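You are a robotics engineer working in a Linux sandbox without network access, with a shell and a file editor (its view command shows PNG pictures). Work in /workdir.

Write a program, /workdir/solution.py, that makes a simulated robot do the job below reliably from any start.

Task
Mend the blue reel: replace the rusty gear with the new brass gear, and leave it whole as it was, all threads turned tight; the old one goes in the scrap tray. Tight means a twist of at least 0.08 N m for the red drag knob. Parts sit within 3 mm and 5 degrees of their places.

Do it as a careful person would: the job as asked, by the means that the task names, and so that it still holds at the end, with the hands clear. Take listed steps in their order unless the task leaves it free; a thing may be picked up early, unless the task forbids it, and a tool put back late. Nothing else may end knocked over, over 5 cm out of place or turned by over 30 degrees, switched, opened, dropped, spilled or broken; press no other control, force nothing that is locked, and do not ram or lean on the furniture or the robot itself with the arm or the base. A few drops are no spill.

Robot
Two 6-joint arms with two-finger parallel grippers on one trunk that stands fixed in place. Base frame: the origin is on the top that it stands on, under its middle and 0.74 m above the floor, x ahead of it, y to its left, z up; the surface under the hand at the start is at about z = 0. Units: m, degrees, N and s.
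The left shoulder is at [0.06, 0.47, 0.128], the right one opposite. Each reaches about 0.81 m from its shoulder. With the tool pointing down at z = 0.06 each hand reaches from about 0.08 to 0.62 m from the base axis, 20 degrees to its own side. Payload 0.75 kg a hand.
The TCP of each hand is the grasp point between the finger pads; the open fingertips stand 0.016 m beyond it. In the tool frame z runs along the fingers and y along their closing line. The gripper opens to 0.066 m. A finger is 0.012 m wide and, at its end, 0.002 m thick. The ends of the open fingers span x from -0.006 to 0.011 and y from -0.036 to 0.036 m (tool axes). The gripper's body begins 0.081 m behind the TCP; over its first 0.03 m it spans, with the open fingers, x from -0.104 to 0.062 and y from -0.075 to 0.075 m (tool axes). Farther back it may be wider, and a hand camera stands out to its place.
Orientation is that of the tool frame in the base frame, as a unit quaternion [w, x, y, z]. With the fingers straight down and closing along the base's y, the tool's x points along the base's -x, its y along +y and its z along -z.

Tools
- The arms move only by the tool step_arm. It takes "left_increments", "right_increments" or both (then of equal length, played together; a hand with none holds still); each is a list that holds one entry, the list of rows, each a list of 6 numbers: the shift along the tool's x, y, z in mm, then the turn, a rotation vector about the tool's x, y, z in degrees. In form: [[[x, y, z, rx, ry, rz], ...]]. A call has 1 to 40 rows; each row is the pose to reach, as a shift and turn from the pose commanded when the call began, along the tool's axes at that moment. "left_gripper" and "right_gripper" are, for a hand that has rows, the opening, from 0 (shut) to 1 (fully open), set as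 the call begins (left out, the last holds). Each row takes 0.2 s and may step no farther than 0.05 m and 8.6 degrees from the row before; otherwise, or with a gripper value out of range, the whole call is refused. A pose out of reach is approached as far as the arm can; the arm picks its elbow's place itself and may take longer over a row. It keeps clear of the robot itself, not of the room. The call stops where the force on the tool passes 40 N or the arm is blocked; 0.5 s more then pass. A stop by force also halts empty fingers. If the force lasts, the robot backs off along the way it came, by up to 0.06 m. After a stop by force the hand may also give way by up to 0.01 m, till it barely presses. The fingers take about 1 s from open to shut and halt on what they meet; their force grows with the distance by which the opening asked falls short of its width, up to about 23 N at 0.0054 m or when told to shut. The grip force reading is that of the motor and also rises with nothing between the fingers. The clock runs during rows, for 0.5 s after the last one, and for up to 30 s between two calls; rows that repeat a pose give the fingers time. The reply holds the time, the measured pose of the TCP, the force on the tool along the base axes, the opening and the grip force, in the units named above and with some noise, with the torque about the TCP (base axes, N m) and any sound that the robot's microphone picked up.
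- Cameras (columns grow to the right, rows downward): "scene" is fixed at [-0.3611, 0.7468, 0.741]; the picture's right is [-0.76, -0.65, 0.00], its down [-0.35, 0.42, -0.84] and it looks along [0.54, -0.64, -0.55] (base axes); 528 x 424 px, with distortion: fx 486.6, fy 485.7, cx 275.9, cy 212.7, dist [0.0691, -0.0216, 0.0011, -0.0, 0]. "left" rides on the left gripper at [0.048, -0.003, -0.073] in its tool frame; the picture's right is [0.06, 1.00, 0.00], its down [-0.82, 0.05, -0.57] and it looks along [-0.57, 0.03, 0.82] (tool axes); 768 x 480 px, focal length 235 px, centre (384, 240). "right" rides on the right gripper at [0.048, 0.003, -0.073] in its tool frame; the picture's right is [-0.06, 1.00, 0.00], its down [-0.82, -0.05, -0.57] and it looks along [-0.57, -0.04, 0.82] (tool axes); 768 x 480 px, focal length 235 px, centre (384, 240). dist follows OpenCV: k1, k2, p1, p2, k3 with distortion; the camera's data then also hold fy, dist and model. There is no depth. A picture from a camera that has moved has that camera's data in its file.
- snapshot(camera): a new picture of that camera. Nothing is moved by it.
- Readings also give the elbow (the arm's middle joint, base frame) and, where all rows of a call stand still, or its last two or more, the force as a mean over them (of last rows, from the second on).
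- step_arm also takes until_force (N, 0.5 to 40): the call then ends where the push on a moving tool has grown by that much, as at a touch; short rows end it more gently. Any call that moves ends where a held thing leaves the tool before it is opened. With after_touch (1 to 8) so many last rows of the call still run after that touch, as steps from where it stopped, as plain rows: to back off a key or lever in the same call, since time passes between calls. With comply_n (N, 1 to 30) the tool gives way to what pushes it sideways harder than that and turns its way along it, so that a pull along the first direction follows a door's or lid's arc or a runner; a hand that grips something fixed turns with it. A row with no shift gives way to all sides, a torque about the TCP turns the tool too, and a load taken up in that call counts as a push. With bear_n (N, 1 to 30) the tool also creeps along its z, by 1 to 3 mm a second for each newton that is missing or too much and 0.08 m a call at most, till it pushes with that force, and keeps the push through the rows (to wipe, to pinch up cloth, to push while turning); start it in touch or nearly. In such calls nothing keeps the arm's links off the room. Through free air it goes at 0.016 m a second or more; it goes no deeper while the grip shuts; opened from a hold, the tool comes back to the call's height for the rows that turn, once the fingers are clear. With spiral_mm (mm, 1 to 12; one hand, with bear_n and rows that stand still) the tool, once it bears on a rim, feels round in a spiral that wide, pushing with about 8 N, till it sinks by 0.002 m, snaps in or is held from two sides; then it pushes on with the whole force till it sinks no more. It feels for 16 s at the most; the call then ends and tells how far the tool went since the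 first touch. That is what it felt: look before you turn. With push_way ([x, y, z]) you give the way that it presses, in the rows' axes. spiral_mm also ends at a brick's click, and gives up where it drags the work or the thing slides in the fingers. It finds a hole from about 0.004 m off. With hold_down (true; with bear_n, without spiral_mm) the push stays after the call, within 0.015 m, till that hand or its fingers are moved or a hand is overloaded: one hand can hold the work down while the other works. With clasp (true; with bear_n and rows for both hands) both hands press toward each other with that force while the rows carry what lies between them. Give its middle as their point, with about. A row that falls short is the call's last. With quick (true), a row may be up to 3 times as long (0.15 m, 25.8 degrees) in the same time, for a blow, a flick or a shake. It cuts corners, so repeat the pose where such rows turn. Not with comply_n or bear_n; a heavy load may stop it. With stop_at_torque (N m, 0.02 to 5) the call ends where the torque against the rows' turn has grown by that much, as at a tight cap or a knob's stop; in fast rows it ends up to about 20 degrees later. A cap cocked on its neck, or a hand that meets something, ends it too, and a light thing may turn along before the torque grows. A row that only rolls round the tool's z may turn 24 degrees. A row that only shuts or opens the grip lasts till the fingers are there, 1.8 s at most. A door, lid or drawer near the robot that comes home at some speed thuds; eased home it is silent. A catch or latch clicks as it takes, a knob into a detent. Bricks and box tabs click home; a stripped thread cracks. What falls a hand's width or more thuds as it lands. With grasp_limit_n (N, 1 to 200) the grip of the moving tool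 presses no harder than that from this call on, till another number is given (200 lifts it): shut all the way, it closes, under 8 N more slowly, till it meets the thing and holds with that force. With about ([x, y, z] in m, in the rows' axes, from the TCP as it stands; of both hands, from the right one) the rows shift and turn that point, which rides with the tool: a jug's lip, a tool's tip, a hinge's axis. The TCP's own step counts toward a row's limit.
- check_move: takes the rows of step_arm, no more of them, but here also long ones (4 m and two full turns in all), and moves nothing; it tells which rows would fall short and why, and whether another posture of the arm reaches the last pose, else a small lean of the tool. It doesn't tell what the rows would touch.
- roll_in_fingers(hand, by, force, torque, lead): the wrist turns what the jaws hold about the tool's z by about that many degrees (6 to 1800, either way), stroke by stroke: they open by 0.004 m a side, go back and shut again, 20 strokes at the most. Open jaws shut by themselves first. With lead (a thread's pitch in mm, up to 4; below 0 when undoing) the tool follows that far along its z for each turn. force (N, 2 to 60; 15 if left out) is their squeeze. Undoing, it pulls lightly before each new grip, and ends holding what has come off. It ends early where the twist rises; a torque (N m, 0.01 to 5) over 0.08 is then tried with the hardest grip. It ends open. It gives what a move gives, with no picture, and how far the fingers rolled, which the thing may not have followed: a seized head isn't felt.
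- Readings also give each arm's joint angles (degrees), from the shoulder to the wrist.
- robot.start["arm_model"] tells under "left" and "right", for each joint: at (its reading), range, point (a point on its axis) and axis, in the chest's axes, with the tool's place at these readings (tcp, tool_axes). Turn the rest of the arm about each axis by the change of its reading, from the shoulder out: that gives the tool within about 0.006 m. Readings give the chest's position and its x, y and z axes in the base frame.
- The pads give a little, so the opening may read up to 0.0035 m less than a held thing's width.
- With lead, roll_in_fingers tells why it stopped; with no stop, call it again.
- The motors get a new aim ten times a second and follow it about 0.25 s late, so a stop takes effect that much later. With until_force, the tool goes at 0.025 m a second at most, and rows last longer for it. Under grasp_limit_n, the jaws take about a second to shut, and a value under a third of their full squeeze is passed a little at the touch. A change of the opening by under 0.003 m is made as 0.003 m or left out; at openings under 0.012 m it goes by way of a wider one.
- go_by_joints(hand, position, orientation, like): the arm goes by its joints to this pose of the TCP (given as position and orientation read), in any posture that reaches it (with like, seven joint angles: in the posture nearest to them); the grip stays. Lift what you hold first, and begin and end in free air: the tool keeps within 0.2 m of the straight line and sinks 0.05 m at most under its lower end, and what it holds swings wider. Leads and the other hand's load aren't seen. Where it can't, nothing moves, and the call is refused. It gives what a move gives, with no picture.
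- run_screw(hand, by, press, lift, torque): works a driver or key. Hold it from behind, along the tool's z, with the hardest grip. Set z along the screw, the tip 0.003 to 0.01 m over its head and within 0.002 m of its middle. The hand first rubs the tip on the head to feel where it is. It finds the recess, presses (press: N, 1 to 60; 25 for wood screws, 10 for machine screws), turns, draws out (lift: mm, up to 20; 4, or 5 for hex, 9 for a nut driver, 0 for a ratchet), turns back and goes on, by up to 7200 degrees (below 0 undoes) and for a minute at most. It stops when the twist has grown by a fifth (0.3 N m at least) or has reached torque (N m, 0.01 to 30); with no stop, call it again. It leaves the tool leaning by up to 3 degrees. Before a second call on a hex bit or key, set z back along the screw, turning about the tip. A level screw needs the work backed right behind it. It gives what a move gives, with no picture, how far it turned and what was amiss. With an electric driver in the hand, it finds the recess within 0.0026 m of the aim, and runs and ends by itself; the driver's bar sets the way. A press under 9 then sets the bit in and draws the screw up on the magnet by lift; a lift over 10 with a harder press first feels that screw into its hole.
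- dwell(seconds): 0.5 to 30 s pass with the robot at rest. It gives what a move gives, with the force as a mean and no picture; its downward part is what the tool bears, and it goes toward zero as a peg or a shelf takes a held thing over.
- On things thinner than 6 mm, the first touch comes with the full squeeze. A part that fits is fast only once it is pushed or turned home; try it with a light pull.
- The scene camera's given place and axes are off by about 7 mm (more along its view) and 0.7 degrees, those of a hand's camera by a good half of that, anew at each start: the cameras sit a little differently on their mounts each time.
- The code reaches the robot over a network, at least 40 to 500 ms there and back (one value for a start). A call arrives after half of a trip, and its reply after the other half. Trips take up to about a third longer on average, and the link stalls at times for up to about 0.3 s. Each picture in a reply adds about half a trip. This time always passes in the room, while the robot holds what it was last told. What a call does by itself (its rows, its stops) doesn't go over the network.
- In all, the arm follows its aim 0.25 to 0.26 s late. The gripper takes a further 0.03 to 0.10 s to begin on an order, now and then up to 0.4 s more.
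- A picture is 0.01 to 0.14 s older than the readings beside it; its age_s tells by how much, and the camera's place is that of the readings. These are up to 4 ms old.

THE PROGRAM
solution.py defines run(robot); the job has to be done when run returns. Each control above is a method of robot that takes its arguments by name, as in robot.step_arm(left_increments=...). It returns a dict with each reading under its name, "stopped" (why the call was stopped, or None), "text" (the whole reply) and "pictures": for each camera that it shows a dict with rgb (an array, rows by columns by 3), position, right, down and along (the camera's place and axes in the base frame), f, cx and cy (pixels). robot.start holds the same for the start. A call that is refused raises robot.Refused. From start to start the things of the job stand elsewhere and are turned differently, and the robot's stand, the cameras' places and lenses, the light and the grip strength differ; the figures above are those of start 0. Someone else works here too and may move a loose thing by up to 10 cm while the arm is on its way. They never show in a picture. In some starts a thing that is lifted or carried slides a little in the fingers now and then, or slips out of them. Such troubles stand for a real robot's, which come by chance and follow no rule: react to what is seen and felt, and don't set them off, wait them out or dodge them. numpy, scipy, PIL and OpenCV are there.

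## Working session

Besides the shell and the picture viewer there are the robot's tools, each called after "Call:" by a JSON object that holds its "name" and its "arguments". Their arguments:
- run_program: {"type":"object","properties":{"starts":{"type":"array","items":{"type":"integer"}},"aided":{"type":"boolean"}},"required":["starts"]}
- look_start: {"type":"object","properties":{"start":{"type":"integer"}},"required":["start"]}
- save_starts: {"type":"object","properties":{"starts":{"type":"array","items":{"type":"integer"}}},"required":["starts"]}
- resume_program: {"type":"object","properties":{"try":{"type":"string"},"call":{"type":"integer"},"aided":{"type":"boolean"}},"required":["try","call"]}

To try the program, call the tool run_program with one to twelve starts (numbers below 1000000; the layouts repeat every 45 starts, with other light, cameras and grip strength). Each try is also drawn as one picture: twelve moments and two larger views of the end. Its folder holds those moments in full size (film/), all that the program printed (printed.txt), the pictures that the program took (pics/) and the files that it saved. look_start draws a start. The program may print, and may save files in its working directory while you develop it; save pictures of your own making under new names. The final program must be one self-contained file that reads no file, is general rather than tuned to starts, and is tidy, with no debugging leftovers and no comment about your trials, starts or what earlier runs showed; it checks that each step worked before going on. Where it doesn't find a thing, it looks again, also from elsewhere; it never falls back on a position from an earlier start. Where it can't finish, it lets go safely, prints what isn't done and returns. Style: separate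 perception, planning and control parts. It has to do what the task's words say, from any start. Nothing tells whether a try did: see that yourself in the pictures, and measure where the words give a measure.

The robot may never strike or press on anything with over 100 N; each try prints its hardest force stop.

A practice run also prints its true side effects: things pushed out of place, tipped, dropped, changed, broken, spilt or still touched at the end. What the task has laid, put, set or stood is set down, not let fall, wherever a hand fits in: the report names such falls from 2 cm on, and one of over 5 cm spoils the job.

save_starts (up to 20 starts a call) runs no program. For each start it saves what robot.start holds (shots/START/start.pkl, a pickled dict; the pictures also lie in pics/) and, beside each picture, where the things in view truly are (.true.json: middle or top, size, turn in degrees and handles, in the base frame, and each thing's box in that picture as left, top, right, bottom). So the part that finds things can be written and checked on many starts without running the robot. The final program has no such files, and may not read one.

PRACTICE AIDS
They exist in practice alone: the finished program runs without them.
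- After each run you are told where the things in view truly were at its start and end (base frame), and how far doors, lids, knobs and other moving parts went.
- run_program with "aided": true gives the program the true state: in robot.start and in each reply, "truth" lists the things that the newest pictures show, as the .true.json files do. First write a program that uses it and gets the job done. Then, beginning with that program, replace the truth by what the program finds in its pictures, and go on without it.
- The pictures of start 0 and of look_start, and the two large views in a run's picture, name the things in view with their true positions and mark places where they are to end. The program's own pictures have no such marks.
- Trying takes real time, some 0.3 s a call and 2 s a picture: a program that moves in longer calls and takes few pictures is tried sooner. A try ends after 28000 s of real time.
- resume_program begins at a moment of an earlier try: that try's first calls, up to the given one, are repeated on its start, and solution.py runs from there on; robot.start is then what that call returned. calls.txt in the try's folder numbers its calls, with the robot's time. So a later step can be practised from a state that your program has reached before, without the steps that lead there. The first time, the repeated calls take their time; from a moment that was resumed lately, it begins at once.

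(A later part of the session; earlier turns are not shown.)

```bash
cd /workdir && cat src/c_parts.py src/c_table.py src/d_plan.py
```

```text
# =============================================================================
# Perception: round parts, found by fitting their outlines to pictures
# =============================================================================

# Cues: weights for the logarithms of red, green and blue, and for colourfulness.
RED = np.array([0.7, -1.0, 0.3, 0.0])
YELLOW = np.array([0.3, 0.7, -1.0, 0.0])
GOLD = np.array([0.4, 0.6, -0.5, 0.0])
RUST = np.array([0.8, -0.4, -0.6, 0.0])
WARM = np.array([0.6, 0.2, -0.8, 0.0])
DARK = np.array([-1.0, -1.0, -1.0, 0.0]) / 3
GREY = np.array([0.0, 0.0, 0.0, -1.5])


@dataclass
class Ring:
    """A circle on a part (mm, from its foot) across which the colour changes."""
    radius: float
    height: float
    cue: object = None      # the tint that is stronger inside than outside; None for any change
    side: int = 0           # +1 or -1 if only the half near to or far from the camera shows
    thin: bool = False      # a line of that tint, not an edge
    ragged: float = 0.0     # how far teeth stand out from the circle
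    weight: float = 1.0

    def probes(self, facing, pixel, count):
        """Points inside the outline, and for each of them those outside; facing is the camera's direction."""
        spread = np.radians(75 if self.side else 180 - 180 / count)
        angles = np.arctan2(facing[1], facing[0]) + np.pi * (self.side < 0) + np.linspace(-spread, spread, count)
        outward = np.c_[np.cos(angles), np.sin(angles), 0 * angles]
        points = (self.radius * outward + self.height * UP) * MM
        across = unit(np.cross(facing, np.cross(UP, outward)))
        across = across * np.sign((across * outward).sum(1, keepdims=True)) * pixel + outward * self.ragged * MM
        if self.thin:
            return points, [points - 1.8 * across, points + 1.8 * across]
        return points - across, [points + across]


@dataclass
class Flanks:
    """The two straight outlines of an upright cylinder (mm)."""
    radius: float
    low: float
    high: float
    cue: object = None
    weight: float = 1.0

    def probes(self, facing, pixel, count):
        outward = unit(np.cross(UP, facing)) * np.repeat([-1, 1], count // 2)[:, None]
        points = (self.radius * outward + np.tile(np.linspace(self.low, self.high, count // 2), 2)[:, None] * UP) * MM
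        return points - outward * pixel, [points + outward * pixel]


def outline_scores(outlines, view, feet, rotations, reach, count=36):
    """How well the outlines fit a view, from 0 to 1, for each place of the foot; reach is in pixels."""
    colours = view.log_colours(0.6 * reach)
    offset = view.position - feet.mean(0)
    pixel = reach * max(offset @ -view.pose[:3, 2], 0.03) / view.focal[0]
    facing = unit(offset) @ rotations.mean(0)

    def colours_at(points):
        pixels = view.project(feet[:, None] + points @ rotations.transpose(0, 2, 1)).astype(np.float32)
        return cv2.remap(colours, pixels, None, cv2.INTER_LINEAR)

    total = 0
    for outline in outlines:
        inside, outsides = outline.probes(facing, pixel, count)
        changes = colours_at(inside) - np.array([colours_at(outside) for outside in outsides])
        change = np.linalg.norm(changes[..., :3], axis=-1) / 2 if outline.cue is None else changes @ outline.cue
        change = change.min(0)
        total += outline.weight * (change / (np.abs(change) + 0.25)).mean(1)
    return total / sum(outline.weight for outline in outlines) * view.contains(view.project(feet), 8)


def disc_grid(radius, step):
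    steps = np.arange(-np.ceil(radius / step), np.ceil(radius / step) + 1) * step
    grid = np.stack(np.meshgrid(steps, steps, [0.0]), -1).reshape(-1, 3)
    return grid[np.linalg.norm(grid, axis=1) <= radius]


def search_outlines(outlines, views, centre, radius, witnesses, shunned=()):
    """The place on the level of the centre that fits best in so many of the views, and its score."""
    best = (-1, centre)
    patch = disc_grid(0.043, 2 * MM)
    patch = patch[np.abs(patch).max(1) < 0.031]
    for middle in centre + disc_grid(radius + 0.03, 0.06):
        scores = [outline_scores(outlines, view, middle + patch, np.eye(3)[None], 1.8, 14)
                  for view in views if view.contains(view.project(middle), -20)]
        if len(scores) >= witnesses:
            scores = np.sort(scores, axis=0)[-witnesses:].mean(0)
            for place in shunned:
                scores[np.linalg.norm((middle + patch - place)[:, :2], axis=1) < 0.012] = 0
            best = max(best, (scores.max(), middle + patch[scores.argmax()]), key=lambda entry: entry[0])
    return best[1], best[0]


def fit_outlines(outlines, views, guess, radius, height_spread=0.0, tilt_spread=0.0):
    """The pose of a part whose foot is within the radius of the guessed pose, and how well it fits."""
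    foot, rotation = guess[:3, 3], guess[:3, :3]

    def scores_of(steps, reach):
        tilts = Rotation.from_rotvec(np.c_[steps[:, 3:], 0 * steps[:, 3]], degrees=True).as_matrix()
        feet, rotations = foot + steps[:, :3] @ rotation.T, rotation @ tilts
        return np.mean([outline_scores(outlines, view, feet, rotations, reach) for view in views], 0), feet, rotations

    pixel = min(np.linalg.norm(view.position - foot) for view in views) / views[0].focal[0]
    grid = np.pad(disc_grid(radius, 1.5 * pixel), ((0, 0), (0, 2)))
    grid = np.concatenate([grid + [0, 0, level * height_spread, 0, 0] for level in ((-1, 0, 1) if height_spread else (0,))])
    best = grid[scores_of(grid, 1.6)[0].argmax()]
    shape = np.diag([1.5 * pixel, 1.5 * pixel, height_spread / 2, tilt_spread, tilt_spread])
    random = np.random.default_rng(0)
    for round_ in range(18 if tilt_spread else 10):
        draws = random.standard_normal((100, 5)) @ shape.T
        steps = best + np.r_[draws, -draws]
        leaders = steps[np.argsort(-scores_of(steps, 1.6 if round_ < 3 else 1.0)[0])[:30]]
        values, axes = np.linalg.eigh((leaders - best).T @ (leaders - best) / len(leaders))
        best, shape = leaders.mean(0), axes * np.sqrt(np.maximum(values, 0)) * 1.15
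    score, feet, rotations = scores_of(best[None], 1.0)
    return make_pose(rotations[0], feet[0]), score[0]


@dataclass(frozen=True, eq=False)
class Part:
    """A part of the reel. Heights count from its foot."""
    name: str
    radius: float
    height: float
    hold: float         # the height at which the pads take it
    seat: float         # how far below the shaft's tip its foot lies when fitted
    mouth: float        # the height at which its bore begins
    outlines: tuple
    good_fit: float     # the score from which its outlines count as seen

    @property
    def opening(self):
        return min(2 * self.radius + 0.018, 0.066)


KNOB = Part('drag knob', 0.019, 0.019, 0.007, 0.011, 0.0,
            (Ring(18.8, 1, RED, side=1), Ring(18.8, 5, RED, side=-1)), 0.35)
SPOOL = Part('spool', 0.0285, 0.052, 0.039, 0.063, 0.022,
             (Ring(3.4, 52, DARK), Ring(28.2, 51.3, YELLOW, side=-1)), 0.3)
BEARING = Part('bearing', 0.0085, 0.008, 0.0065, 0.049, 0.0,
               (Ring(3.1, 8, DARK), Ring(5.9, 8, RED, thin=True), Ring(8.5, 7.5, GREY, side=-1),
                Ring(8.5, 7.5, side=-1, weight=0.5)), 0.28)
RUSTY_GEAR = Part('rusty gear', 0.012, 0.011, 0.0075, 0.060, 0.0,
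                  (Ring(3.1, 11, DARK), Ring(11.5, 8, RUST, ragged=0.9, weight=1.5)), 0.25)
BRASS_GEAR = Part('brass gear', 0.012, 0.011, 0.0075, 0.060, 0.0,
                  (Ring(3.1, 11, DARK), Ring(12, 8, GOLD, ragged=0.9, weight=1.5)), 0.4)

# Outlines on the reel, counted from the shaft's tip. Each landmark is the uppermost thing when so many
# parts are fitted (the rotor's nut, a gear, the bearing, the spool, the knob), with its good fit.
SHAFT_TIP = (Flanks(2.8, -10, -2, GREY), Flanks(2.8, -10, -2), Ring(2.4, -0.7, GREY, side=-1), Ring(2.4, -0.7, side=-1))
LANDMARKS = (((Ring(5.75, -62, WARM),), 0.33),
             ((Ring(12.8, -55, WARM, ragged=0.9),), 0.42),
             ((Ring(8.8, -42.5, GREY), Ring(5.9, -42, RED, thin=True)), 0.15),
             ((Ring(28.2, -11.7, YELLOW, side=-1),), 0.27),
             ((Ring(18.8, -10, RED, side=1), Ring(18.8, -6, RED, side=-1)), 0.35))
WHOLE = len(LANDMARKS) - 1


@dataclass
class Reel:
    """The reel as last seen."""
    count: int              # how many parts are on the shaft
    tip: np.ndarray         # the shaft's tip
    axis: np.ndarray        # the point at the tip's height over the middle of the uppermost part
    lift: float             # how far the knob stands over its seat


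def read_reel(views, tip, radius):
    """What close views show of the reel, whose shaft's tip is expected within a radius; or None."""
    for count in range(WHOLE, -1, -1):
        outlines, good_fit = LANDMARKS[count]
        play = 3 * MM * (count == WHOLE)
        pose, score = fit_outlines(outlines, views, upright(tip + play * UP), radius, play)
        if score > good_fit:
            axis = np.r_[pose[:2, 3], tip[2]]
            if count == WHOLE:
                return Reel(count, axis, axis, pose[2, 3] - tip[2])
            pose, score = fit_outlines(SHAFT_TIP, views, pose, 3 * MM)
            return Reel(count, pose[:3, 3] if score > 0.22 else axis, axis, 0.0)
    return None


def spool_is_lifted(view, tip, height):
    """Whether a view shows the spool at this height over its seat rather than on it."""
    lifted, seated = (fit_outlines(LANDMARKS[WHOLE - 1][0], [view], upright(tip + way * UP), 2 * MM)[1] for way in (height, 0))
    return lifted > seated


# =============================================================================
# Perception: the bench, its free room and the tray
# =============================================================================

def tints(view):
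    colours = view.log_colours(1.0)
    return colours[..., 0:2] - colours[..., 1:3]


def leaning_board(points):
    """The points that lie on one leaning plane, such as the leaflet's face, and its upward normal; or None."""
    points = points[(points[:, 2] > 0.015) & (np.abs(points).max(1) < 0.7)]
    if len(points) < 15:
        return None
    a, b, c = points[np.random.default_rng(0).integers(len(points), size=(3, 600))]
    normals = unit(np.cross(b - a, c - a) + [1e-12, 0, 0])
    on_plane = np.abs(normals @ points.T - (normals * a).sum(1, keepdims=True)) < 4 * MM
    on_plane &= (np.abs(np.abs(normals[:, 2:]) - 0.45) < 0.3)
    face = points[on_plane[on_plane.sum(1).argmax()]]
    if len(face) < 15:
        return None
    normal = np.linalg.svd(face - face.mean(0), full_matrices=False)[2][2]
    return face, normal * np.sign(normal[2])


class Bench:
    """What a hand's views show of the bench. The room in front of bare wood or mat is free."""

    UNSEEN, WOOD, MAT, PLAIN, OTHER = range(5)
    TRAY_SIZE, TRAY_FLOOR, TRAY_HEIGHT = np.array([0.12, 0.10]), 0.004, 0.022
    GOOD_TRAY_FIT = 0.45

    def __init__(self, views, points):
        self.fingers = cv2.dilate(finger_shadow(views).astype(np.uint8), np.ones((9, 9), np.uint8)) > 0
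        samples = np.concatenate([tints(view)[::6, ::6][view.rgb[::6, ::6].mean(-1) > 70] for view in views])
        self.neutral = np.zeros(2)      # the tint that grey things have in this camera
        for reach in (0.18, 0.12, 0.08, 0.08, 0.06):
            near = np.linalg.norm(samples - self.neutral, axis=1) < reach
            self.neutral = np.median(samples[near], axis=0) if near.any() else self.neutral
        self.sights = [(view, self.label(view)) for view in views]
        heights = points[np.abs(points[:, 2]) < 0.01, 2]
        self.level = np.median(np.r_[heights, 0.002, 0.002])
        self.board = leaning_board(points)

    def label(self, view):
        """What each pixel shows: wood, mat, something plain grey or something else."""
        red, yellow = np.moveaxis(tints(view) - self.neutral, -1, 0)
        wood = (red > 0.1) & (red < 0.42) & (yellow > 0.08) & (yellow < 0.42) & (np.abs(yellow - red) < 0.16)
        mat = (red < -0.15) & (yellow > 0.03) & (yellow < 0.35)
        bare = cv2.morphologyEx((wood | mat).astype(np.uint8), cv2.MORPH_CLOSE, np.ones((5, 5), np.uint8))
        bare = cv2.morphologyEx(bare, cv2.MORPH_OPEN, np.ones((9, 9), np.uint8)) > 0
        plain = (np.hypot(red, yellow) < 0.2) & (view.rgb.mean(-1) > 55)
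        return np.select([self.fingers, bare & (red < 0), bare, plain],
                         [self.UNSEEN, self.MAT, self.WOOD, self.PLAIN], self.OTHER).astype(np.uint8)

    def add(self, views):
        self.sights += [(view, self.label(view)) for view in views]

    def seen_at(self, points):
        return np.array([view.sample(labels, points) for view, labels in self.sights])

    def is_bare(self, points):
        return np.isin(self.seen_at(points), (self.WOOD, self.MAT)).any(0)

    def solid_cells(self, grid):
        """Which points of a grid (x, y, height) may be filled: never seen through, and standing or hiding bench."""
        floor = self.is_bare(grid[:, :, 0])
        cell = grid[1, 1, 0, :2] - grid[0, 0, 0, :2]
        free, hiding = np.zeros((2,) + grid.shape[:3], bool)
        for view, labels in self.sights:
            seen = view.sample(labels, grid)
            free |= np.isin(seen, (self.WOOD, self.MAT))
            other = seen >= self.PLAIN
            behind = view.on_level(view.project(grid[other]), self.level)[:, :2]
            hiding[other] |= map_coordinates(floor, ((behind - grid[0, 0, 0, :2]) / cell).T, order=0)
        if self.board:      # no bench shows behind the room over its face
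            face, normal = self.board
            ahead = (grid - face.mean(0)) @ normal
            near = np.linalg.norm(grid[:, :, :1, :2] - face[:, :2], axis=-1).min(-1) < 0.13
            free |= (ahead > 0.006) & (near & (ahead[:, :, 0] < 0.02))[..., None]
        solid = ~free
        for level in range(1, grid.shape[2]):
            overhang = maximum_filter(solid[:, :, level - 1], 21 if grid[0, 0, level, 2] < 0.14 else 3)
            solid[:, :, level] &= solid[:, :, level - 1] | (overhang & hiding[:, :, level])
        return solid

    def is_wood(self, points):
        seen = self.seen_at(points)
        return (seen == self.WOOD).sum(0) > 2 * (seen == self.MAT).sum(0)

    def label_beyond(self, view, point):
        """The labels of the rows of a view that lie over a point, such as the edge of a held part."""
        labels = self.label(view)
        labels[max(int(view.project(point)[1]), 0):] = self.UNSEEN
        return labels

    def find_tray(self, sights, around, reach, reel):
        """The middle of the tray's floor: a grey oblong with bare bench round it; and how well it fits."""
        cell = 3 * MM
        steps = np.arange(-reach - 0.1, reach + 0.1, cell)
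        grid = np.stack(np.meshgrid(around[0] + steps, around[1] + steps, self.level + self.TRAY_HEIGHT / 2), -1)[:, :, 0]
        seen = np.array([view.sample(labels, grid) for view, labels in sights])
        plain, known = (seen == self.PLAIN).sum(0), np.isin(seen, (self.WOOD, self.MAT, self.PLAIN)).sum(0)
        greyness = ((2 * plain - known) / np.maximum(known, 1)).astype(np.float32)
        offsets = np.stack(np.meshgrid(*[np.arange(-33, 34) * cell] * 2), -1)
        scores = []
        for angle in range(0, 180, 6):
            beyond = (np.abs(offsets @ turn('z', angle)[:2, :2]) - self.TRAY_SIZE / 2).max(-1)
            inside, rim = (beyond < 0) & (beyond > -0.03), (beyond > 0) & (beyond < 0.015)
            scores.append(cv2.filter2D(greyness, -1, (inside / inside.sum() - rim / rim.sum()) / 2))
        scores = np.max(scores, 0) * (np.linalg.norm(grid[..., :2] - reel[:2], axis=-1) > 0.08)
        best = np.unravel_index(scores.argmax(), scores.shape)
        return np.r_[grid[best][:2], self.level + self.TRAY_FLOOR], scores[best]


# =============================================================================
# Planning: grasps and places with room for the hand
# =============================================================================

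PAD = np.array([1.5, 0.0, 11.0]) * MM       # the point between the pads that takes a part, in the tool frame
HOVER = 0.06


class Room:
    """How far each place over the bench is from the things that stand on it."""

    CORNER, CELL, SHAPE = np.array([-0.15, -0.75, 0.008]), np.array([0.006, 0.006, 0.01]), (130, 250, 28)

    def __init__(self, bench):
        self.grid = self.CORNER + np.moveaxis(np.indices(self.SHAPE), 0, -1) * self.CELL
        self.solid = bench.solid_cells(self.grid)
        self.distances = None

    def update(self, freed=(), taken=()):
        """Work out the distances with some upright cylinders (foot, radius, height) left out or added."""
        solid = self.solid.copy()
        for value, cylinders in ((False, freed), (True, taken)):
            for foot, radius, height in cylinders:
                inside = np.linalg.norm(self.grid[:, :, 0, :2] - foot[:2], axis=-1) < radius
                solid[inside[..., None] & (self.grid[..., 2] < foot[2] + height)] = value
        outside, inside = (distance_transform_edt(cells, sampling=self.CELL) for cells in (~solid, solid))
        self.distances = np.where(solid, self.CELL[0] / 2 - inside, outside - self.CELL[0] / 2)

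    def clearance(self, points):
        """The least distance of a cloud of points, or of each of several, from anything; below zero inside."""
        cells = np.moveaxis((points - self.CORNER) / self.CELL, -1, 0)
        above = np.maximum(cells[2] - self.SHAPE[2] + 1, 0) * self.CELL[2]
        return (map_coordinates(self.distances, cells, order=1, mode='nearest') + above).min(-1)


def hand_hull(gap):
    """Points on the fingers and on the underside of the gripper's body, in the tool frame."""
    fingers = [[x, side * (gap / 2 + thickness), 0.016 - depth]
               for depth in (0.0, 0.015, 0.03, 0.045, 0.06, 0.078) for side in (-1, 1)
               for x in (-0.004 - 0.17 * depth, 0.009 + 0.17 * depth) for thickness in (0.002, 0.003 + 0.45 * depth)]
    body = [[x, y, z] for x in np.linspace(-0.104, 0.062, 8) for y in np.linspace(-0.075, 0.075, 7)
            for z in (-0.081, -0.115) if z > -0.1 or abs(y) > 0.07 or x < -0.1 or x > 0.06]
    return np.array(fingers + body)


def grasp_pose(part, pose, heading, lean):
    """The tool pose that holds a part standing at this pose."""
    rotation = pose[:3, :3] @ pointing_down(np.zeros(3), heading, -lean)[:3, :3]
    return make_pose(rotation, apply(pose, part.hold * UP) - rotation @ PAD)


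def choose_grasp(hand, room, part, pose, leans, spins=np.arange(-160, 161, 16)):
    """The reachable grasp with the most room, and its lean; earlier leans are preferred. None if there is none."""
    hull, bearing = hand_hull(part.opening), hand.bearing(pose[:3, 3])
    options = []
    for rank, lean in enumerate(leans):
        for spin in spins:
            grasp = grasp_pose(part, pose, bearing + spin, lean)
            clearance = room.clearance(apply(grasp, hull))
            merit = min(clearance, 0.025) + min(clearance, 0.006) * 4 - abs(spin) * 6e-5 - 0.022 * (rank > 0) - rank * MM
            options.append((merit, grasp, lean))
    for _, grasp, lean in sorted(options, key=lambda option: -option[0]):
        if hand.can_go_down_to(grasp):
            return grasp, lean
    return None, None


def choose_place(hand, room, bench, part, leans):
    """A foot for the part on bare wood near the hand, and a heading at which the hand has room with these leans."""
    feet = disc_grid(0.42, 0.012)
    feet = feet[np.linalg.norm(feet, axis=1) > 0.19 + 0.0018 * max(leans)] + np.r_[hand.chain.shoulder[:2], bench.level]
    feet = feet[(feet[:, 0] > 0.04) & (feet[:, 0] < 0.4)]
    angles = np.radians(np.arange(0, 360, 30))
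    rim = np.c_[np.cos(angles), np.sin(angles), 0 * angles]
    feet = feet[bench.is_wood(feet[:, None] + rim * (part.radius + 0.012)).all(1)]
    own_room = room.clearance(feet[:, None] + rim * part.radius)
    feet, own_room = feet[own_room > 0.008], own_room[own_room > 0.008]
    bearings, options = np.array([hand.bearing(foot) for foot in feet]), []
    for heading in range(-180, 180, 15):
        hull = np.concatenate([apply(grasp_pose(part, np.eye(4), heading, lean), hand_hull(part.opening)) for lean in leans])
        clearance = np.minimum(room.clearance(feet[:, None] + hull), own_room)
        spin = np.abs((heading - bearings + 180) % 360 - 180)
        merit = (np.minimum(clearance, 0.022) + 0.3 * np.minimum(own_room, 0.045) - 4e-5 * spin
                 - 0.02 * np.linalg.norm((feet - hand.position)[:, :2], axis=1))
        options += [(merit[k], heading, feet[k]) for k in np.nonzero((clearance > 0.004) & (spin < 150))[0]]
    for _, heading, foot in sorted(options, key=lambda option: -option[0])[:1500]:
        if all(hand.can_go_down_to(grasp_pose(part, upright(foot), heading, lean)) for lean in leans):
            return foot, heading
    raise Trouble(f'there is no free place for the {part.name}')


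def choose_viewpoints(hand, room, grasp):
    """Poses over a grasp from which the part is seen from two sides and, last, from the middle."""
    hull, middle = hand_hull(hand.FULL_GAP), raised(grasp, HOVER)
    enough = min(room.clearance(apply(middle, hull)), 0.01)
    poses = [upright(turn('z', heading_of(grasp) + angle) @ [0.042, 0, 0.015]) @ middle
             for angle in (90, -90, 135, -135, 45, -45, 180, 0)]
    poses = [pose for pose in poses if room.clearance(apply(pose, hull)) >= enough and hand.can_go_to(pose)]
    if not poses:
        return [raised(middle, 0.05), middle]
    farthest = max(poses, key=lambda pose: np.linalg.norm(pose[:3, 3] - poses[0][:3, 3]))
    return [poses[0], farthest, middle]
```

```bash
cd /workdir && cat tracer.py; echo ------; cat dev.py; echo -----; cat after.py; ls runs | tail -20
```

```text
# development wrapper: logs what the program does
import pickle,time,traceback,functools,glob
for f in sorted(glob.glob('/workdir/src/[a-y]_*.py')): exec(compile(open(f).read(),f,'exec'))
np.set_printoptions(precision=4,suppress=True,linewidth=220)
class T: f=None; views=[]; stack=[]; clock=0; robot=None; fits=[]; extra={}
def L(*a): print(f'{T.clock:5.0f}',' '*len(T.stack),*a,file=T.f,flush=True)
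def short(x):
    if isinstance(x,Part): return x.name
    if isinstance(x,np.ndarray) and x.shape==(4,4): return f'{(x[:3,3]*1e3).round(1)} t{tilt_of(x):.1f}'
    if isinstance(x,np.ndarray) and x.shape==(3,): return str((x*1e3).round(1))
    if isinstance(x,(float,np.floating)): return '%.4g'%x
    if isinstance(x,tuple) and len(x)<4 and not isinstance(x[0],(Ring,Flanks)): return '('+', '.join(map(short,x))+')'
    if isinstance(x,(bool,int,np.bool_,str)) or x is None: return str(x)
    return '.'
def wrap(owner,name,after=None,head=True):
    fn=getattr(owner,name) if owner else globals()[name]
    @functools.wraps(fn)
    def g(*a,**k):
        if head: L('>',name,*map(short,a))
        T.stack.append(name+(':'+a[1].name if len(a)>1 and isinstance(a[1],Part) else ''))
        try: r=fn(*a,**k)
        except Trouble as e: T.stack.pop(); L('!!',name,e); raise
        except BaseException: T.stack.pop(); raise
        T.stack.pop()
        if after: L('<',name,after(r,*a))
        return r
    setattr(owner,name,g) if owner else globals().__setitem__(name,g)
_note=Hand.note
def note(s,r):
    _note(s,r); T.clock=r.get('clock',T.clock)
    if r.get('stopped'): L('STOP',r['stopped'])
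    snd=[l for l in r.get('text','').split('\n') if any(w in l.lower() for w in ('sound','heard','thud','click','crack','short','clear of'))]
    if snd and T.clock: L('SOUND',[x[:200] for x in snd])
Hand.note=note
def look(s):
    r=s.robot.snapshot(camera=s.side); v=View(r['pictures'][s.side],s.joints).correct(s.model); v.id=len(T.views); v.tag=s.side+' '+'/'.join(T.stack); v.gap=s.gap; v.clock=T.clock; v.truth=r.get('truth'); T.views.append(v); return v
Hand.look=look
def err(r,s,*p): return f'{short(s.position)} err {difference(s.pose,[x for x in p if isinstance(x,np.ndarray) and x.shape==(4,4)][-1])[:3].round(1)} gap {s.gap}'
for m in ('move','travel'): wrap(Hand,m,err,False)
wrap(Hand,'anchor',lambda r,s:s.aim_known,False)
wrap(Hand,'set_gap',lambda r,s,*a:f'{s.gap} {short(s.position)}',False)
wrap(Hand,'roll_by',lambda r,s,*a:f'{r} j7 {s.joints[5]:.0f} twist {s.twist:.3f} gap {s.gap} {short(s.position)}',False)
wrap(Hand,'dip',lambda r,s,c,t:f'stays {(r-t[2])*1e3:.1f} off {((apply(s.pose,c)-t)*1e3).round(1)[:2]}',False)
wrap(Hand,'line_up',lambda r,s,*a:'',False)
def fitlog(r,o,v,*a): T.fits.append(('/'.join(T.stack),[x.id for x in v],a,r)); return f'views {[x.id for x in v]} from {short(a[0])} -> {short(r)}'
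for m in ('fit_outlines','search_outlines'): wrap(None,m,fitlog,False)
wrap(None,'calibrate',lambda r,m,v:f'{len(r)} {m.errors.round(1)}',False)
wrap(None,'choose_grasp',lambda r,h,room,part,*a:'none' if r[0] is None else f'{short(r)} spin {h.solve(r[0])[5]:.0f} room {1e3*room.clearance(apply(r[0],hand_hull(part.opening))):.0f}',False)
wrap(None,'choose_place',lambda r,h,room,b,part,leans:f'{short(r)} room {1e3*room.clearance(apply(grasp_pose(part,upright(r[0]),r[1],max(leans)),hand_hull(part.opening))):.0f}',False)
wrap(None,'read_reel',lambda r,*a:r and f'count {r.count} tip {short(r.tip)} axis {short(r.axis)} lift {r.lift*1e3:.1f}',False)
wrap(Bench,'find_tray',lambda r,*a:short(r),False)
for m,f in list(vars(Worker).items()):
    if callable(f) and m not in ('__init__','look_from','seat_of','room','check_grip','holding','holds','let_go','view_reel','look_round','take_knob'):
        wrap(Worker,m,(lambda r,s,*a:f'held {short(s.held)}') if m in ('grip','see_held') else None)
_run=run
_init=Repair.__init__
def init(s,r): _init(s,r); T.job=s
Repair.__init__=init
def run(robot):
    T.f=open('log.txt','w'); T.views=[]; T.fits=[]; T.stack=[]; t0=time.time()
    try:
        _run(robot)
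        import os
        if os.path.exists('/workdir/after.py'): exec(open('/workdir/after.py').read(),globals())
    except BaseException: L(traceback.format_exc()); print('FAILED',T.clock,traceback.format_exc().splitlines()[-1])
    L('done real',time.time()-t0,'cpu',time.process_time(),'views',len(T.views))
    out=[]
    for v in T.views:
        d={k:x for k,x in v.__dict__.items() if k!='blurred'}; out.append((v.tag,d))
    pickle.dump(dict(views=out,fits=T.fits,start=robot.start),open('views.pkl','wb'))
------
import pickle,sys,glob,time
for f in sorted(glob.glob('/workdir/src/[a-y]_*.py')): exec(compile(open(f).read(),f,'exec'))
np.set_printoptions(precision=4,suppress=True,linewidth=200)
def oldviews(run):
    d=pickle.load(open(run+'/log.pkl','rb')); ch=Chain(d['start'],'right'); M=ArmModel(ch)
    return M,[View(l['pic'],np.array(l['read']['right_joint angles'])[ch.moving]) for l in d['log']]
class Rec:
    """development recorder"""
    def __init__(s): s.f=open('log.txt','w'); s.views=[]; s.t0=time.time()
    def __call__(s,*a): print(f'[{time.time()-s.t0:.0f}]',*a,file=s.f,flush=True)
    def mv(s,H,*poses,**kw):
        st=H.move(*poses,**kw); s('move',poses[-1][:3,3],'err',difference(H.pose,poses[-1]).round(2),'F',H.reply[H.side+'_force'],'gap',H.gap,st,H.reply['clock']); return st
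    def look(s,H,tag=''):
        v=H.look(); s.views.append((tag,{k:x for k,x in v.__dict__.items() if k!='blurred'})); return v
    def truth(s,H,names=('gear','spool','knob','bearing','cradle')):
        for t in H.reply.get('truth') or []:
            if any(n in t['name'] for n in names): s('   ',t)
    def save(s,**kw): pickle.dump(dict(views=s.views,**kw),open('views.pkl','wb'))
def loadviews(run):
    d=pickle.load(open(run+'/views.pkl','rb')); out=[]
    for tag,x in d['views']:
        v=View.__new__(View); v.__dict__.update(x); v.tag=tag; v.blurred={}; out.append(v)
    return out
def circ(c,r,z,n=90):
    a=np.linspace(0,2*np.pi,n+1); return np.c_[c[0]+r*np.cos(a),c[1]+r*np.sin(a),z+0*a]
def crop(v,centre,half,size=600,curves=(),rot=True,gain=1.0):
    c=v.project(centre) if len(centre)==3 else np.array(centre); s=size/(2*half); sg=-1 if rot else 1
    A=np.array([[sg*s,0,size/2-sg*s*c[0]],[0,sg*s,size/2-sg*s*c[1]]]); im=cv2.warpAffine(cv2.convertScaleAbs(v.rgb,alpha=gain),A,(size,size),flags=cv2.INTER_CUBIC)
    for k,P in enumerate(curves):
        p=(v.project(P) if P.shape[1]==3 else P)@A[:,:2].T+A[:,2]
        for q in p: cv2.circle(im,tuple(int(x) for x in (q*16).round()),14,[(0,255,255),(255,0,255),(0,255,0),(255,255,255),(0,100,255)][k%5],-1,cv2.LINE_AA,4)
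    return im
def sheet(ims,cols,name='tmp/a.png'):
    ims=list(ims)
    while len(ims)%cols: ims.append(ims[0]*0)
    cv2.imwrite('/workdir/'+name,np.vstack([np.hstack(ims[i:i+cols]) for i in range(0,len(ims),cols)])[...,::-1])
def devhand(robot,n,side='right',err=None,bias=None):
    st=pickle.load(open(f'/workdir/shots/{n}/start.pkl','rb')); now=robot.start
    class Fake: start=st
    H=Hand(Fake,side); H.robot=robot
    if err: H.model.errors=pickle.load(open(f'/workdir/runs/{err}/err.pkl','rb'))
    if side+'_position' in now: H.note(now)
    else: H.note(robot.dwell(seconds=0.5))
    if bias is not None: H.bias=np.array(bias,float)
    H.aim=H.aim_for(H.joints)
    return H
def tr(robot,cam='right',names=('gear','spool','knob','bearing')):
    return [(t['name'],t['centre'],t['size'],t['yaw'],t['tilt'],t['foot_top_z']) for t in robot.snapshot(camera=cam)['truth'] if any(n in t['name'] for n in names)]
def rect(v,c,z,half,size=600,rings=(),gain=1.0):
    u=(np.arange(size)-size/2+.5)*2*half/size; X,Y=np.meshgrid(u,-u)
    p=v.project(np.stack([c[0]+X,c[1]+Y,z+0*X],-1)).astype(np.float32)
    im=cv2.remap(cv2.convertScaleAbs(v.rgb,alpha=gain),p[...,0],p[...,1],cv2.INTER_CUBIC)
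    for r in rings:
        for a in np.arange(0,360,10): cv2.circle(im,(int(16*(size/2+r/half*size/2*np.cos(np.radians(a)))),int(16*(size/2+r/half*size/2*np.sin(np.radians(a))))),20,(0,255,255),-1,cv2.LINE_AA,4)
    return im

def curves(lines,v,P):
    foot,rot=P[:3,3],P[:3,:3]
    return [foot+l.probes(unit(v.position-foot)@rot,0,36)[0]@rot.T for l in lines]
def truthof(n):
    return pickle.load(open('/workdir/tmp/truths.pkl','rb'))[n%45]
def whichstart(robot):
    p=np.r_[robot.start['right_position'],robot.start['left_position']]
    T={t['name']:t for t in robot.start['truth']}; best=[]
    for n,th in enumerate(pickle.load(open('/workdir/tmp/truths.pkl','rb'))):
        best.append(sum(np.abs(np.array(T[k]['centre'])-th[k]['centre']).sum() for k in T if k in th and 'centre' in T[k]))
    return int(np.argmin(best))
def load17(n,s):
    run=f'/workdir/runs/017_start{n}'; d=pickle.load(open(run+'/views.pkl','rb')); A=loadviews(run)
    M=ArmModel(Chain(d['start'],s)); M.errors,pts=pickle.load(open('/workdir/tmp/cal017.pkl','rb'))[n,s]
    return M,[v.correct(M) for v in A if v.tag.startswith((s,'gear' if s=='left' else 'touch'))],pts,d
N17=(1,3,5,10,13,15,18,25,36,40,43,44)
-----
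# development only: how much twist it takes to undo the knob
w=T.job.right
if w.see_reel().count==4:
    w.take_knob(w.see_reel().lift,30); tw=[]
    for _ in range(24): w.hand.roll_by(-.5); tw.append(round(float(w.hand.twist),2))
    L('UNDO',tw); w.leave_reel(); w.rest()
017_start25
017_start3
017_start36
017_start40
017_start43
017_start44
017_start5
018_start0
018_start13
018_start44
018_start5
019_start0
019_start13
019_start44
019_start5
020_start0
021_start45
021_start55
021_start58
021_start89
```

```bash
cd /workdir && cat src/a_geometry.py src/b_views.py
```

```text
"""Replace the rusty gear of the fishing reel with the brass one.

Lengths are in metres and angles in degrees unless a name says otherwise.
Poses are 4 x 4 matrices in the base frame.
"""
from dataclasses import dataclass

import cv2
import numpy as np
import scipy.sparse as sparse
from scipy.ndimage import distance_transform_edt, map_coordinates, maximum_filter
from scipy.spatial.transform import Rotation

# =============================================================================
# Geometry
# =============================================================================

MM = 0.001
UP = np.array([0.0, 0.0, 1.0])
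inv = np.linalg.inv


class Trouble(Exception):
    """A step could not be done."""


def unit(v):
    return v / np.linalg.norm(v, axis=-1, keepdims=True)


def turn(axis, angle):
    return Rotation.from_euler(axis, angle, degrees=True).as_matrix()


def nearest_rotation(matrix):
    u, _, v = np.linalg.svd(matrix)
    return u @ v


def make_pose(rotation, position):
    pose = np.eye(4)
    pose[:3, :3], pose[:3, 3] = rotation, position
    return pose


def pose_of(step):
    """The pose for a shift in mm and a rotation vector in degrees."""
    return make_pose(Rotation.from_rotvec(step[3:], degrees=True).as_matrix(), np.asarray(step[:3]) * MM)


def step_of(pose):
    """The shift in mm and the rotation vector in degrees of a pose."""
    return np.r_[pose[:3, 3] / MM, Rotation.from_matrix(pose[:3, :3]).as_rotvec(degrees=True)]


def difference(to, start):
    """Shift (mm) and turn (degrees) from one pose to another, along the base axes."""
    return step_of(make_pose(to[:3, :3] @ start[:3, :3].T, to[:3, 3] - start[:3, 3]))


def displaced(pose, step):
    """The pose moved by a shift (mm) and a turn (degrees) along the base axes."""
    change = pose_of(step)
    return make_pose(change[:3, :3] @ pose[:3, :3], pose[:3, 3] + change[:3, 3])


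def raised(pose, height):
    return make_pose(pose[:3, :3], pose[:3, 3] + height * UP)


def upright(position):
    return make_pose(np.eye(3), position)


def tilt_of(pose):
    return np.degrees(np.arccos(np.clip(pose[2, 2], -1, 1)))


def apply(pose, points):
    return np.asarray(points) @ pose[:3, :3].T + pose[:3, 3]


def pointing_down(position, heading, pitch=0.0, roll=0.0):
    """A tool pose with the fingers down and the hand's camera facing the heading."""
    rotation = turn('z', heading) @ turn('y', pitch) @ turn('x', roll) @ np.diag([-1.0, 1.0, -1.0])
    return make_pose(rotation, position)


def heading_of(pose):
    return np.degrees(np.arctan2(-pose[1, 0], -pose[0, 0]))


def cross_matrices(v):
    zero = np.zeros(len(v))
    return np.stack([zero, -v[:, 2], v[:, 1], v[:, 2], zero, -v[:, 0], -v[:, 1], v[:, 0], zero], 1).reshape(-1, 3, 3)


class Chain:
    """The kinematics of one arm's six moving joints."""

    def __init__(self, start, side):
        model = start['arm_model'][side]
        chest = make_pose(nearest_rotation(np.array(start['chest axes']).T), start['chest position'])
        self.moving = [j for j, (low, high) in enumerate(model['range']) if high > low]
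        self.home = np.array(model['at'])[self.moving]
        self.limits = np.array(model['range'])[self.moving]
        self.points = apply(chest, np.array(model['point'])[self.moving])
        self.axes = unit(np.array(model['axis'])[self.moving]) @ chest[:3, :3].T
        self.tool = chest @ make_pose(nearest_rotation(np.array(model['tool_axes']).T), model['tcp'])
        self.shoulder = self.points[1]

    def pose_and_jacobian(self, joints):
        """The tool's pose, and its shift (mm) and turn (degrees) per degree of each joint."""
        frame, points, axes = np.eye(4), [], []
        for point, axis, angle in zip(self.points, self.axes, np.radians(joints - self.home)):
            points.append(apply(frame, point))
            axes.append(frame[:3, :3] @ axis)
            rotation = cv2.Rodrigues(axis * angle)[0]
            frame = frame @ make_pose(rotation, point - rotation @ point)
        pose = frame @ self.tool
        shifts = np.radians(np.cross(axes, pose[:3, 3] - np.array(points))) / MM
        return pose, np.r_[shifts.T, np.array(axes).T]

    def pose(self, joints):
        return self.pose_and_jacobian(joints)[0]

    def solve(self, pose, guess):
        """The joint angles near the guess that reach the pose, or None."""
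        joints = np.array(guess, float)
        for _ in range(40):
            now, jacobian = self.pose_and_jacobian(joints)
            miss = difference(pose, now)
            if np.abs(miss).max() < 0.002:
                inside = (joints > self.limits[:, 0]) & (joints < self.limits[:, 1])
                return joints if inside.all() else None
            change = np.linalg.lstsq(jacobian, miss, rcond=1e-6)[0]
            joints += change * min(1.0, 15 / np.abs(change).max())
        return None

    def refine(self, joints, pose):
        """Joint angles that agree best with the rounded angles and the pose of one reading."""
        now, jacobian = self.pose_and_jacobian(joints)
        weights = 1 / np.array([0.12] * 3 + [0.06] * 3)
        matrix = np.r_[jacobian * weights[:, None], np.eye(6) / 0.04]
        return joints + np.linalg.lstsq(matrix, np.r_[difference(pose, now) * weights, np.zeros(6)], rcond=None)[0]


# =============================================================================
# Perception: cameras and the calibration of an arm from its own pictures
# =============================================================================

class ArmModel:
    """How an arm and its camera truly stand, given what the motors read."""

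    # How large the errors usually are: the camera's slip on its mount (mm, degrees), the joints' offsets.
    USUAL_ERRORS = np.array([2.5, 2.5, 3.5, 0.35, 0.35, 0.35, 0.01, 2.0, 2.0, 2.5, 2.5, 2.5])

    def __init__(self, chain):
        self.chain = chain
        self.errors = np.zeros(len(self.USUAL_ERRORS))

    @property
    def offsets(self):
        return self.errors[6:12]

    def tool(self, joints):
        return self.chain.pose(joints + self.offsets)

    def joints_for(self, pose, guess):
        joints = self.chain.solve(pose, guess + self.offsets)
        return None if joints is None else joints - self.offsets

    def mount(self, view, errors):
        """The camera's pose in the tool frame."""
        return inv(self.chain.pose(view.joints)) @ view.read_pose @ pose_of(errors[:6])

    def camera(self, view, errors):
        return self.chain.pose(view.joints + errors[6:12]) @ self.mount(view, errors)


class View:
    """One picture with the pose of its camera."""

    def __init__(self, picture, joints):
        self.rgb = picture['rgb']
        axes = np.stack([picture['right'], picture['down'], picture['along']], 1)
        self.read_pose = make_pose(nearest_rotation(axes), picture['position'])
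        self.pose = self.read_pose
        self.joints = joints
        self.tool = None
        self.blurred = {}
        self.focal = np.array([picture['f'], picture.get('fy', picture['f'])])
        self.centre = np.array([picture['cx'], picture['cy']]) - 0.5
        self.distortion = np.array(picture.get('dist', np.zeros(5)), float)

    def correct(self, model):
        self.pose = model.camera(self, model.errors)
        self.tool = model.tool(self.joints)
        return self

    @property
    def position(self):
        return self.pose[:3, 3]

    def log_colours(self, blur):
        """The logarithms of the colours, whose differences don't depend on the light, and their spread."""
        if blur not in self.blurred:
            logs = np.log(cv2.GaussianBlur(self.rgb.astype(np.float32), (0, 0), blur) + 12)
            self.blurred[blur] = np.dstack([logs, logs.std(-1) * np.float32(1.7)])
        return self.blurred[blur]

    def project(self, points):
        return self.pixels_of((np.asarray(points) - self.position) @ self.pose[:3, :3])

    def pixels_of(self, local):
        """The pixels of points given in the camera's own axes."""
        flat = local[..., :2] / np.maximum(local[..., 2:], 1e-4)
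        if self.distortion.any():
            square = np.minimum((flat ** 2).sum(-1, keepdims=True), 1.5)
            flat = flat * (1 + self.distortion[0] * square + self.distortion[1] * square ** 2)
        return flat * self.focal + self.centre

    def rays(self, pixels):
        bent = (np.asarray(pixels, float) - self.centre) / self.focal
        flat = bent
        for _ in range(4 if self.distortion.any() else 0):
            square = (flat ** 2).sum(-1, keepdims=True)
            flat = bent / (1 + self.distortion[0] * square + self.distortion[1] * square ** 2)
        return unit(np.concatenate([flat, np.ones(flat.shape[:-1] + (1,))], -1) @ self.pose[:3, :3].T)

    def on_level(self, pixels, height):
        """Where the rays through the pixels meet the level plane at this height."""
        rays = self.rays(pixels)
        return self.position + rays * (height - self.position[2]) / np.minimum(rays[..., 2:], -1e-3)

    def sample(self, image, points):
        """The values of an image of this view at the points; zero for those out of sight."""
        pixels = self.project(points)
        inside = self.contains(pixels)
        columns, rows = np.moveaxis(np.where(inside[..., None], pixels, 0).round().astype(int), -1, 0)
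        return image[rows, columns] * inside

    def contains(self, pixels, margin=2):
        rows, columns = self.rgb.shape[:2]
        return ((pixels >= margin) & (pixels <= np.array([columns, rows]) - 1 - margin)).all(-1)


def meeting_point(origins, rays):
    """The point nearest to all rays, and the angle in degrees by which the rays spread."""
    across = np.eye(3) - rays[:, :, None] * rays[:, None, :]
    spread = np.degrees(np.sqrt(max(np.linalg.eigvalsh(across.mean(0))[0], 0)))
    return np.linalg.solve(across.sum(0) + 1e-9 * np.eye(3), np.einsum('nij,nj->i', across, origins)), spread


def finger_shadow(views):
    """The pixels that stay dark in all views: the hand's own open fingers."""
    greys = np.stack([cv2.GaussianBlur(cv2.cvtColor(v.rgb, cv2.COLOR_RGB2GRAY), (0, 0), 1) for v in views])
    brightest = np.percentile(greys, 90, axis=0)
    return brightest < 0.45 * np.median(brightest[:len(brightest) // 3])


FINGERTIPS = np.array([[3, -33, 16], [3, 33, 16]]) * MM     # the middle of each open finger's end


def find_fingertips(views, mount):
    """The pixels at which the ends of the open fingers show."""
    greys = np.stack([cv2.cvtColor(v.rgb, cv2.COLOR_RGB2GRAY) for v in views]).astype(np.float32)
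    brightness = cv2.GaussianBlur(np.percentile(greys, 80, axis=0).astype(np.float32), (0, 0), 0.7)
    found = []
    for tip, side in zip(FINGERTIPS, (-1, 1)):
        corners = tip + np.array([[5, 8.9 * side, -7.3], [5, 0, 0], [-5, 0, 0], [-7.7, 0, -17]]) * MM
        outline = views[0].pixels_of(apply(inv(mount), corners))
        along = np.diff(outline, axis=0)
        probes = (outline[:-1, None] + along[:, None] * np.linspace(0.1, 0.9, 12)[:, None]).reshape(-1, 2)
        outward = np.repeat(side * unit(along[:, ::-1] * [-1, 1]), 12, axis=0)
        shift = np.zeros(2)
        for reach, step in ((36, 1.0), (1.5, 0.1)):
            steps = np.arange(-reach, reach + step, step)
            shifts = shift + np.stack(np.meshgrid(steps, steps), -1).reshape(-1, 2)
            outside, inside = (map_coordinates(brightness, (shifts[:, None] + probes + way * outward).T[::-1], order=1)
                               for way in (1, -1))
            shift = shifts[np.sqrt(np.maximum(outside - inside, 0)).sum(0).argmax()]
        found.append(views[0].pixels_of(apply(inv(mount), tip)) + shift)
    return np.array(found)


def find_features(view, hidden):
    grey = cv2.cvtColor(view.rgb, cv2.COLOR_RGB2GRAY)
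    grey = cv2.convertScaleAbs(grey, alpha=float(np.clip(235 / np.percentile(grey, 98), 1, 3)))
    sift = cv2.SIFT_create(nfeatures=1500, contrastThreshold=0.012, enable_precise_upscale=True)
    keys, marks = sift.detectAndCompute(grey, (~hidden).astype(np.uint8))
    if marks is None:
        return np.zeros((0, 2)), np.zeros(0), np.zeros((0, 128), np.float32)
    marks = np.sqrt(marks / (marks.sum(1, keepdims=True) + 1e-9))
    return np.array([k.pt for k in keys]), np.array([k.size for k in keys]), marks


def match_features(first, second, features_1, features_2, slack):
    """Pairs of like features whose rays meet within the slack (pixels)."""
    if min(len(features_1[0]), len(features_2[0])) < 2:
        return []
    rays_1, rays_2 = first.rays(features_1[0]), second.rays(features_2[0])
    baseline = unit(second.position - first.position + 1e-9)
    off_plane = np.abs(unit(np.cross(baseline, rays_1)) @ rays_2.T) * first.focal[0]
    diverging = (rays_2 @ baseline)[None] > (rays_1 @ baseline)[:, None] + slack / first.focal[0]
    likeness = np.where((off_plane < slack) & ~diverging, features_1[2] @ features_2[2].T, 0)
    best = likeness.argmax(1)
    runner_up, winner = np.sqrt(np.maximum(2 - 2 * np.partition(likeness, -2, axis=1)[:, -2:], 0)).T
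    good = (winner < 0.75 * runner_up) & (winner < 0.45) & (likeness.argmax(0)[best] == np.arange(len(best)))
    return list(zip(np.nonzero(good)[0], best[good]))


def link_features(views, features, slack):
    """Points seen in three or more views, and the sightings (view, point, column, row, size)."""
    first = np.cumsum([0] + [len(f[0]) for f in features])
    links = [(first[i] + a, first[j] + b) for i in range(len(views)) for j in range(i)
             for a, b in match_features(views[i], views[j], features[i], features[j], slack)]
    links = np.array(links, int).reshape(-1, 2)
    graph = sparse.coo_matrix((np.ones(len(links)), links.T), shape=(first[-1], first[-1]))
    labels = sparse.csgraph.connected_components(graph, directed=False)[1]
    seen_in = np.repeat(np.arange(len(views)), np.diff(first))
    pixels, sizes = (np.concatenate([f[k] for f in features]) for k in (0, 1))
    rays = np.concatenate([v.rays(f[0]) for v, f in zip(views, features)])
    origins = np.array([v.position for v in views])[seen_in]
    points, sightings = [], []
    for label in np.nonzero(np.bincount(labels) >= 3)[0]:
        track = np.nonzero(labels == label)[0]
        track = track[np.bincount(seen_in[track])[seen_in[track]] == 1]
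        if len(track) < 3:
            continue
        point, spread = meeting_point(origins[track], rays[track])
        if spread > 1.5 and (((point - origins[track]) * rays[track]).sum(1) > 0.04).all():
            sightings += [(seen_in[k], len(points), *pixels[k], sizes[k]) for k in track]
            points.append(point)
    return np.array(points).reshape(-1, 3), np.array(sightings).reshape(-1, 5)


def block_matrix(blocks, columns, count):
    """A sparse matrix with one block in each block row."""
    return sparse.bsr_matrix((blocks, columns, np.arange(len(blocks) + 1)),
                             shape=(len(blocks) * blocks.shape[1], count * blocks.shape[2])).tocsr()


def adjust_bundle(model, views, points, sightings, fingertips, tolerance):
    """Fit the arm's errors and the points to the sightings; returns the points that fit."""
    view_of, point_of = sightings[:, 0].astype(int), sightings[:, 1].astype(int)
    sharpness = 1 / (0.3 * np.maximum(sightings[:, 4] / 3, 1))
    focal, centre = views[0].focal, views[0].centre
    count = len(model.errors)
    spread = np.r_[model.USUAL_ERRORS, np.tile([0.15] * 3 + [0.02] * 3, len(views))]
    unknowns = np.r_[model.errors, np.zeros(6 * len(views))]

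    def fingertip_miss(errors):
        return (views[0].pixels_of(apply(inv(model.mount(views[0], errors)), FINGERTIPS)) - fingertips).ravel() / 0.4

    nudged = model.errors + np.eye(count) / 100
    slopes = [[difference(model.camera(v, errors), model.camera(v, model.errors)) * 100 for errors in nudged]
              for v in views]
    to_poses = sparse.hstack([sparse.csr_matrix(np.transpose(slopes, (0, 2, 1)).reshape(-1, count)),
                              sparse.identity(6 * len(views))]).tocsr()
    to_tips = np.zeros((4, len(unknowns)))
    to_tips[:, :count] = np.transpose([(fingertip_miss(errors) - fingertip_miss(model.errors)) * 100 for errors in nudged])
    for round_ in range(16):
        poses = np.array([displaced(model.camera(v, unknowns[:count]), jitter)
                          for v, jitter in zip(views, unknowns[count:].reshape(-1, 6))])[view_of]
        arm = points[point_of] - poses[:, :3, 3]
        local = np.einsum('nji,nj->ni', poses[:, :3, :3], arm)
        depth = np.maximum(local[:, 2:], 0.01)
        miss = local[:, :2] / depth * focal + centre - sightings[:, 2:4]
        scale = max(0.5, tolerance * 0.65 ** round_)
        weight = sharpness / np.sqrt(1 + (miss ** 2).sum(1) / scale ** 2)
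        slope = np.concatenate([np.broadcast_to(np.eye(2), (len(arm), 2, 2)), (-local[:, :2] / depth)[..., None]], 2)
        by_point = (slope * (focal * weight[:, None] / depth)[..., None]) @ poses[:, :3, :3].transpose(0, 2, 1)
        by_pose = np.concatenate([-by_point * MM, np.radians(by_point @ cross_matrices(arm))], 2)
        a = block_matrix(by_pose, view_of, len(views)) @ to_poses
        b = block_matrix(by_point, point_of, len(points))
        residual = (miss * weight[:, None]).ravel()
        firmness = np.zeros((len(points), 3, 3))
        np.add.at(firmness, point_of, by_point.transpose(0, 2, 1) @ by_point)
        firmness += np.eye(3) * (100 + 1e-6 * np.trace(firmness, axis1=1, axis2=2))[:, None, None]
        looseness = block_matrix(inv(firmness), np.arange(len(points)), len(points))
        coupling, pull = a.T @ b, b.T @ residual
        normal = (a.T @ a - coupling @ looseness @ coupling.T).toarray() + to_tips.T @ to_tips + np.diag(spread ** -2)
        gradient = (a.T @ residual - coupling @ (looseness @ pull) + to_tips.T @ fingertip_miss(unknowns[:count])
                    + unknowns / spread ** 2)
        change = -np.linalg.solve(normal, gradient)
        unknowns += change
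        points = points - (looseness @ (pull + coupling.T @ change)).reshape(-1, 3)
    model.errors = unknowns[:count]
    return points[np.bincount(point_of, np.linalg.norm(miss, axis=1) < 0.8, len(points)) >= 3]


def calibrate(model, views):
    """Learn the arm's errors from overlapping views with open fingers; returns the points seen."""
    hidden = cv2.dilate(finger_shadow(views).astype(np.uint8), np.ones((9, 9), np.uint8)) > 0
    features = [find_features(view, hidden) for view in views]
    fingertips = find_fingertips(views, model.mount(views[0], np.zeros(6)))
    for slack in (20, 2):
        points, sightings = link_features([v.correct(model) for v in views], features, slack)
        if len(points) < 20:
            return points
        points = adjust_bundle(model, views, points, sightings, fingertips, slack)
    for view in views:
        view.correct(model)
    return points
```

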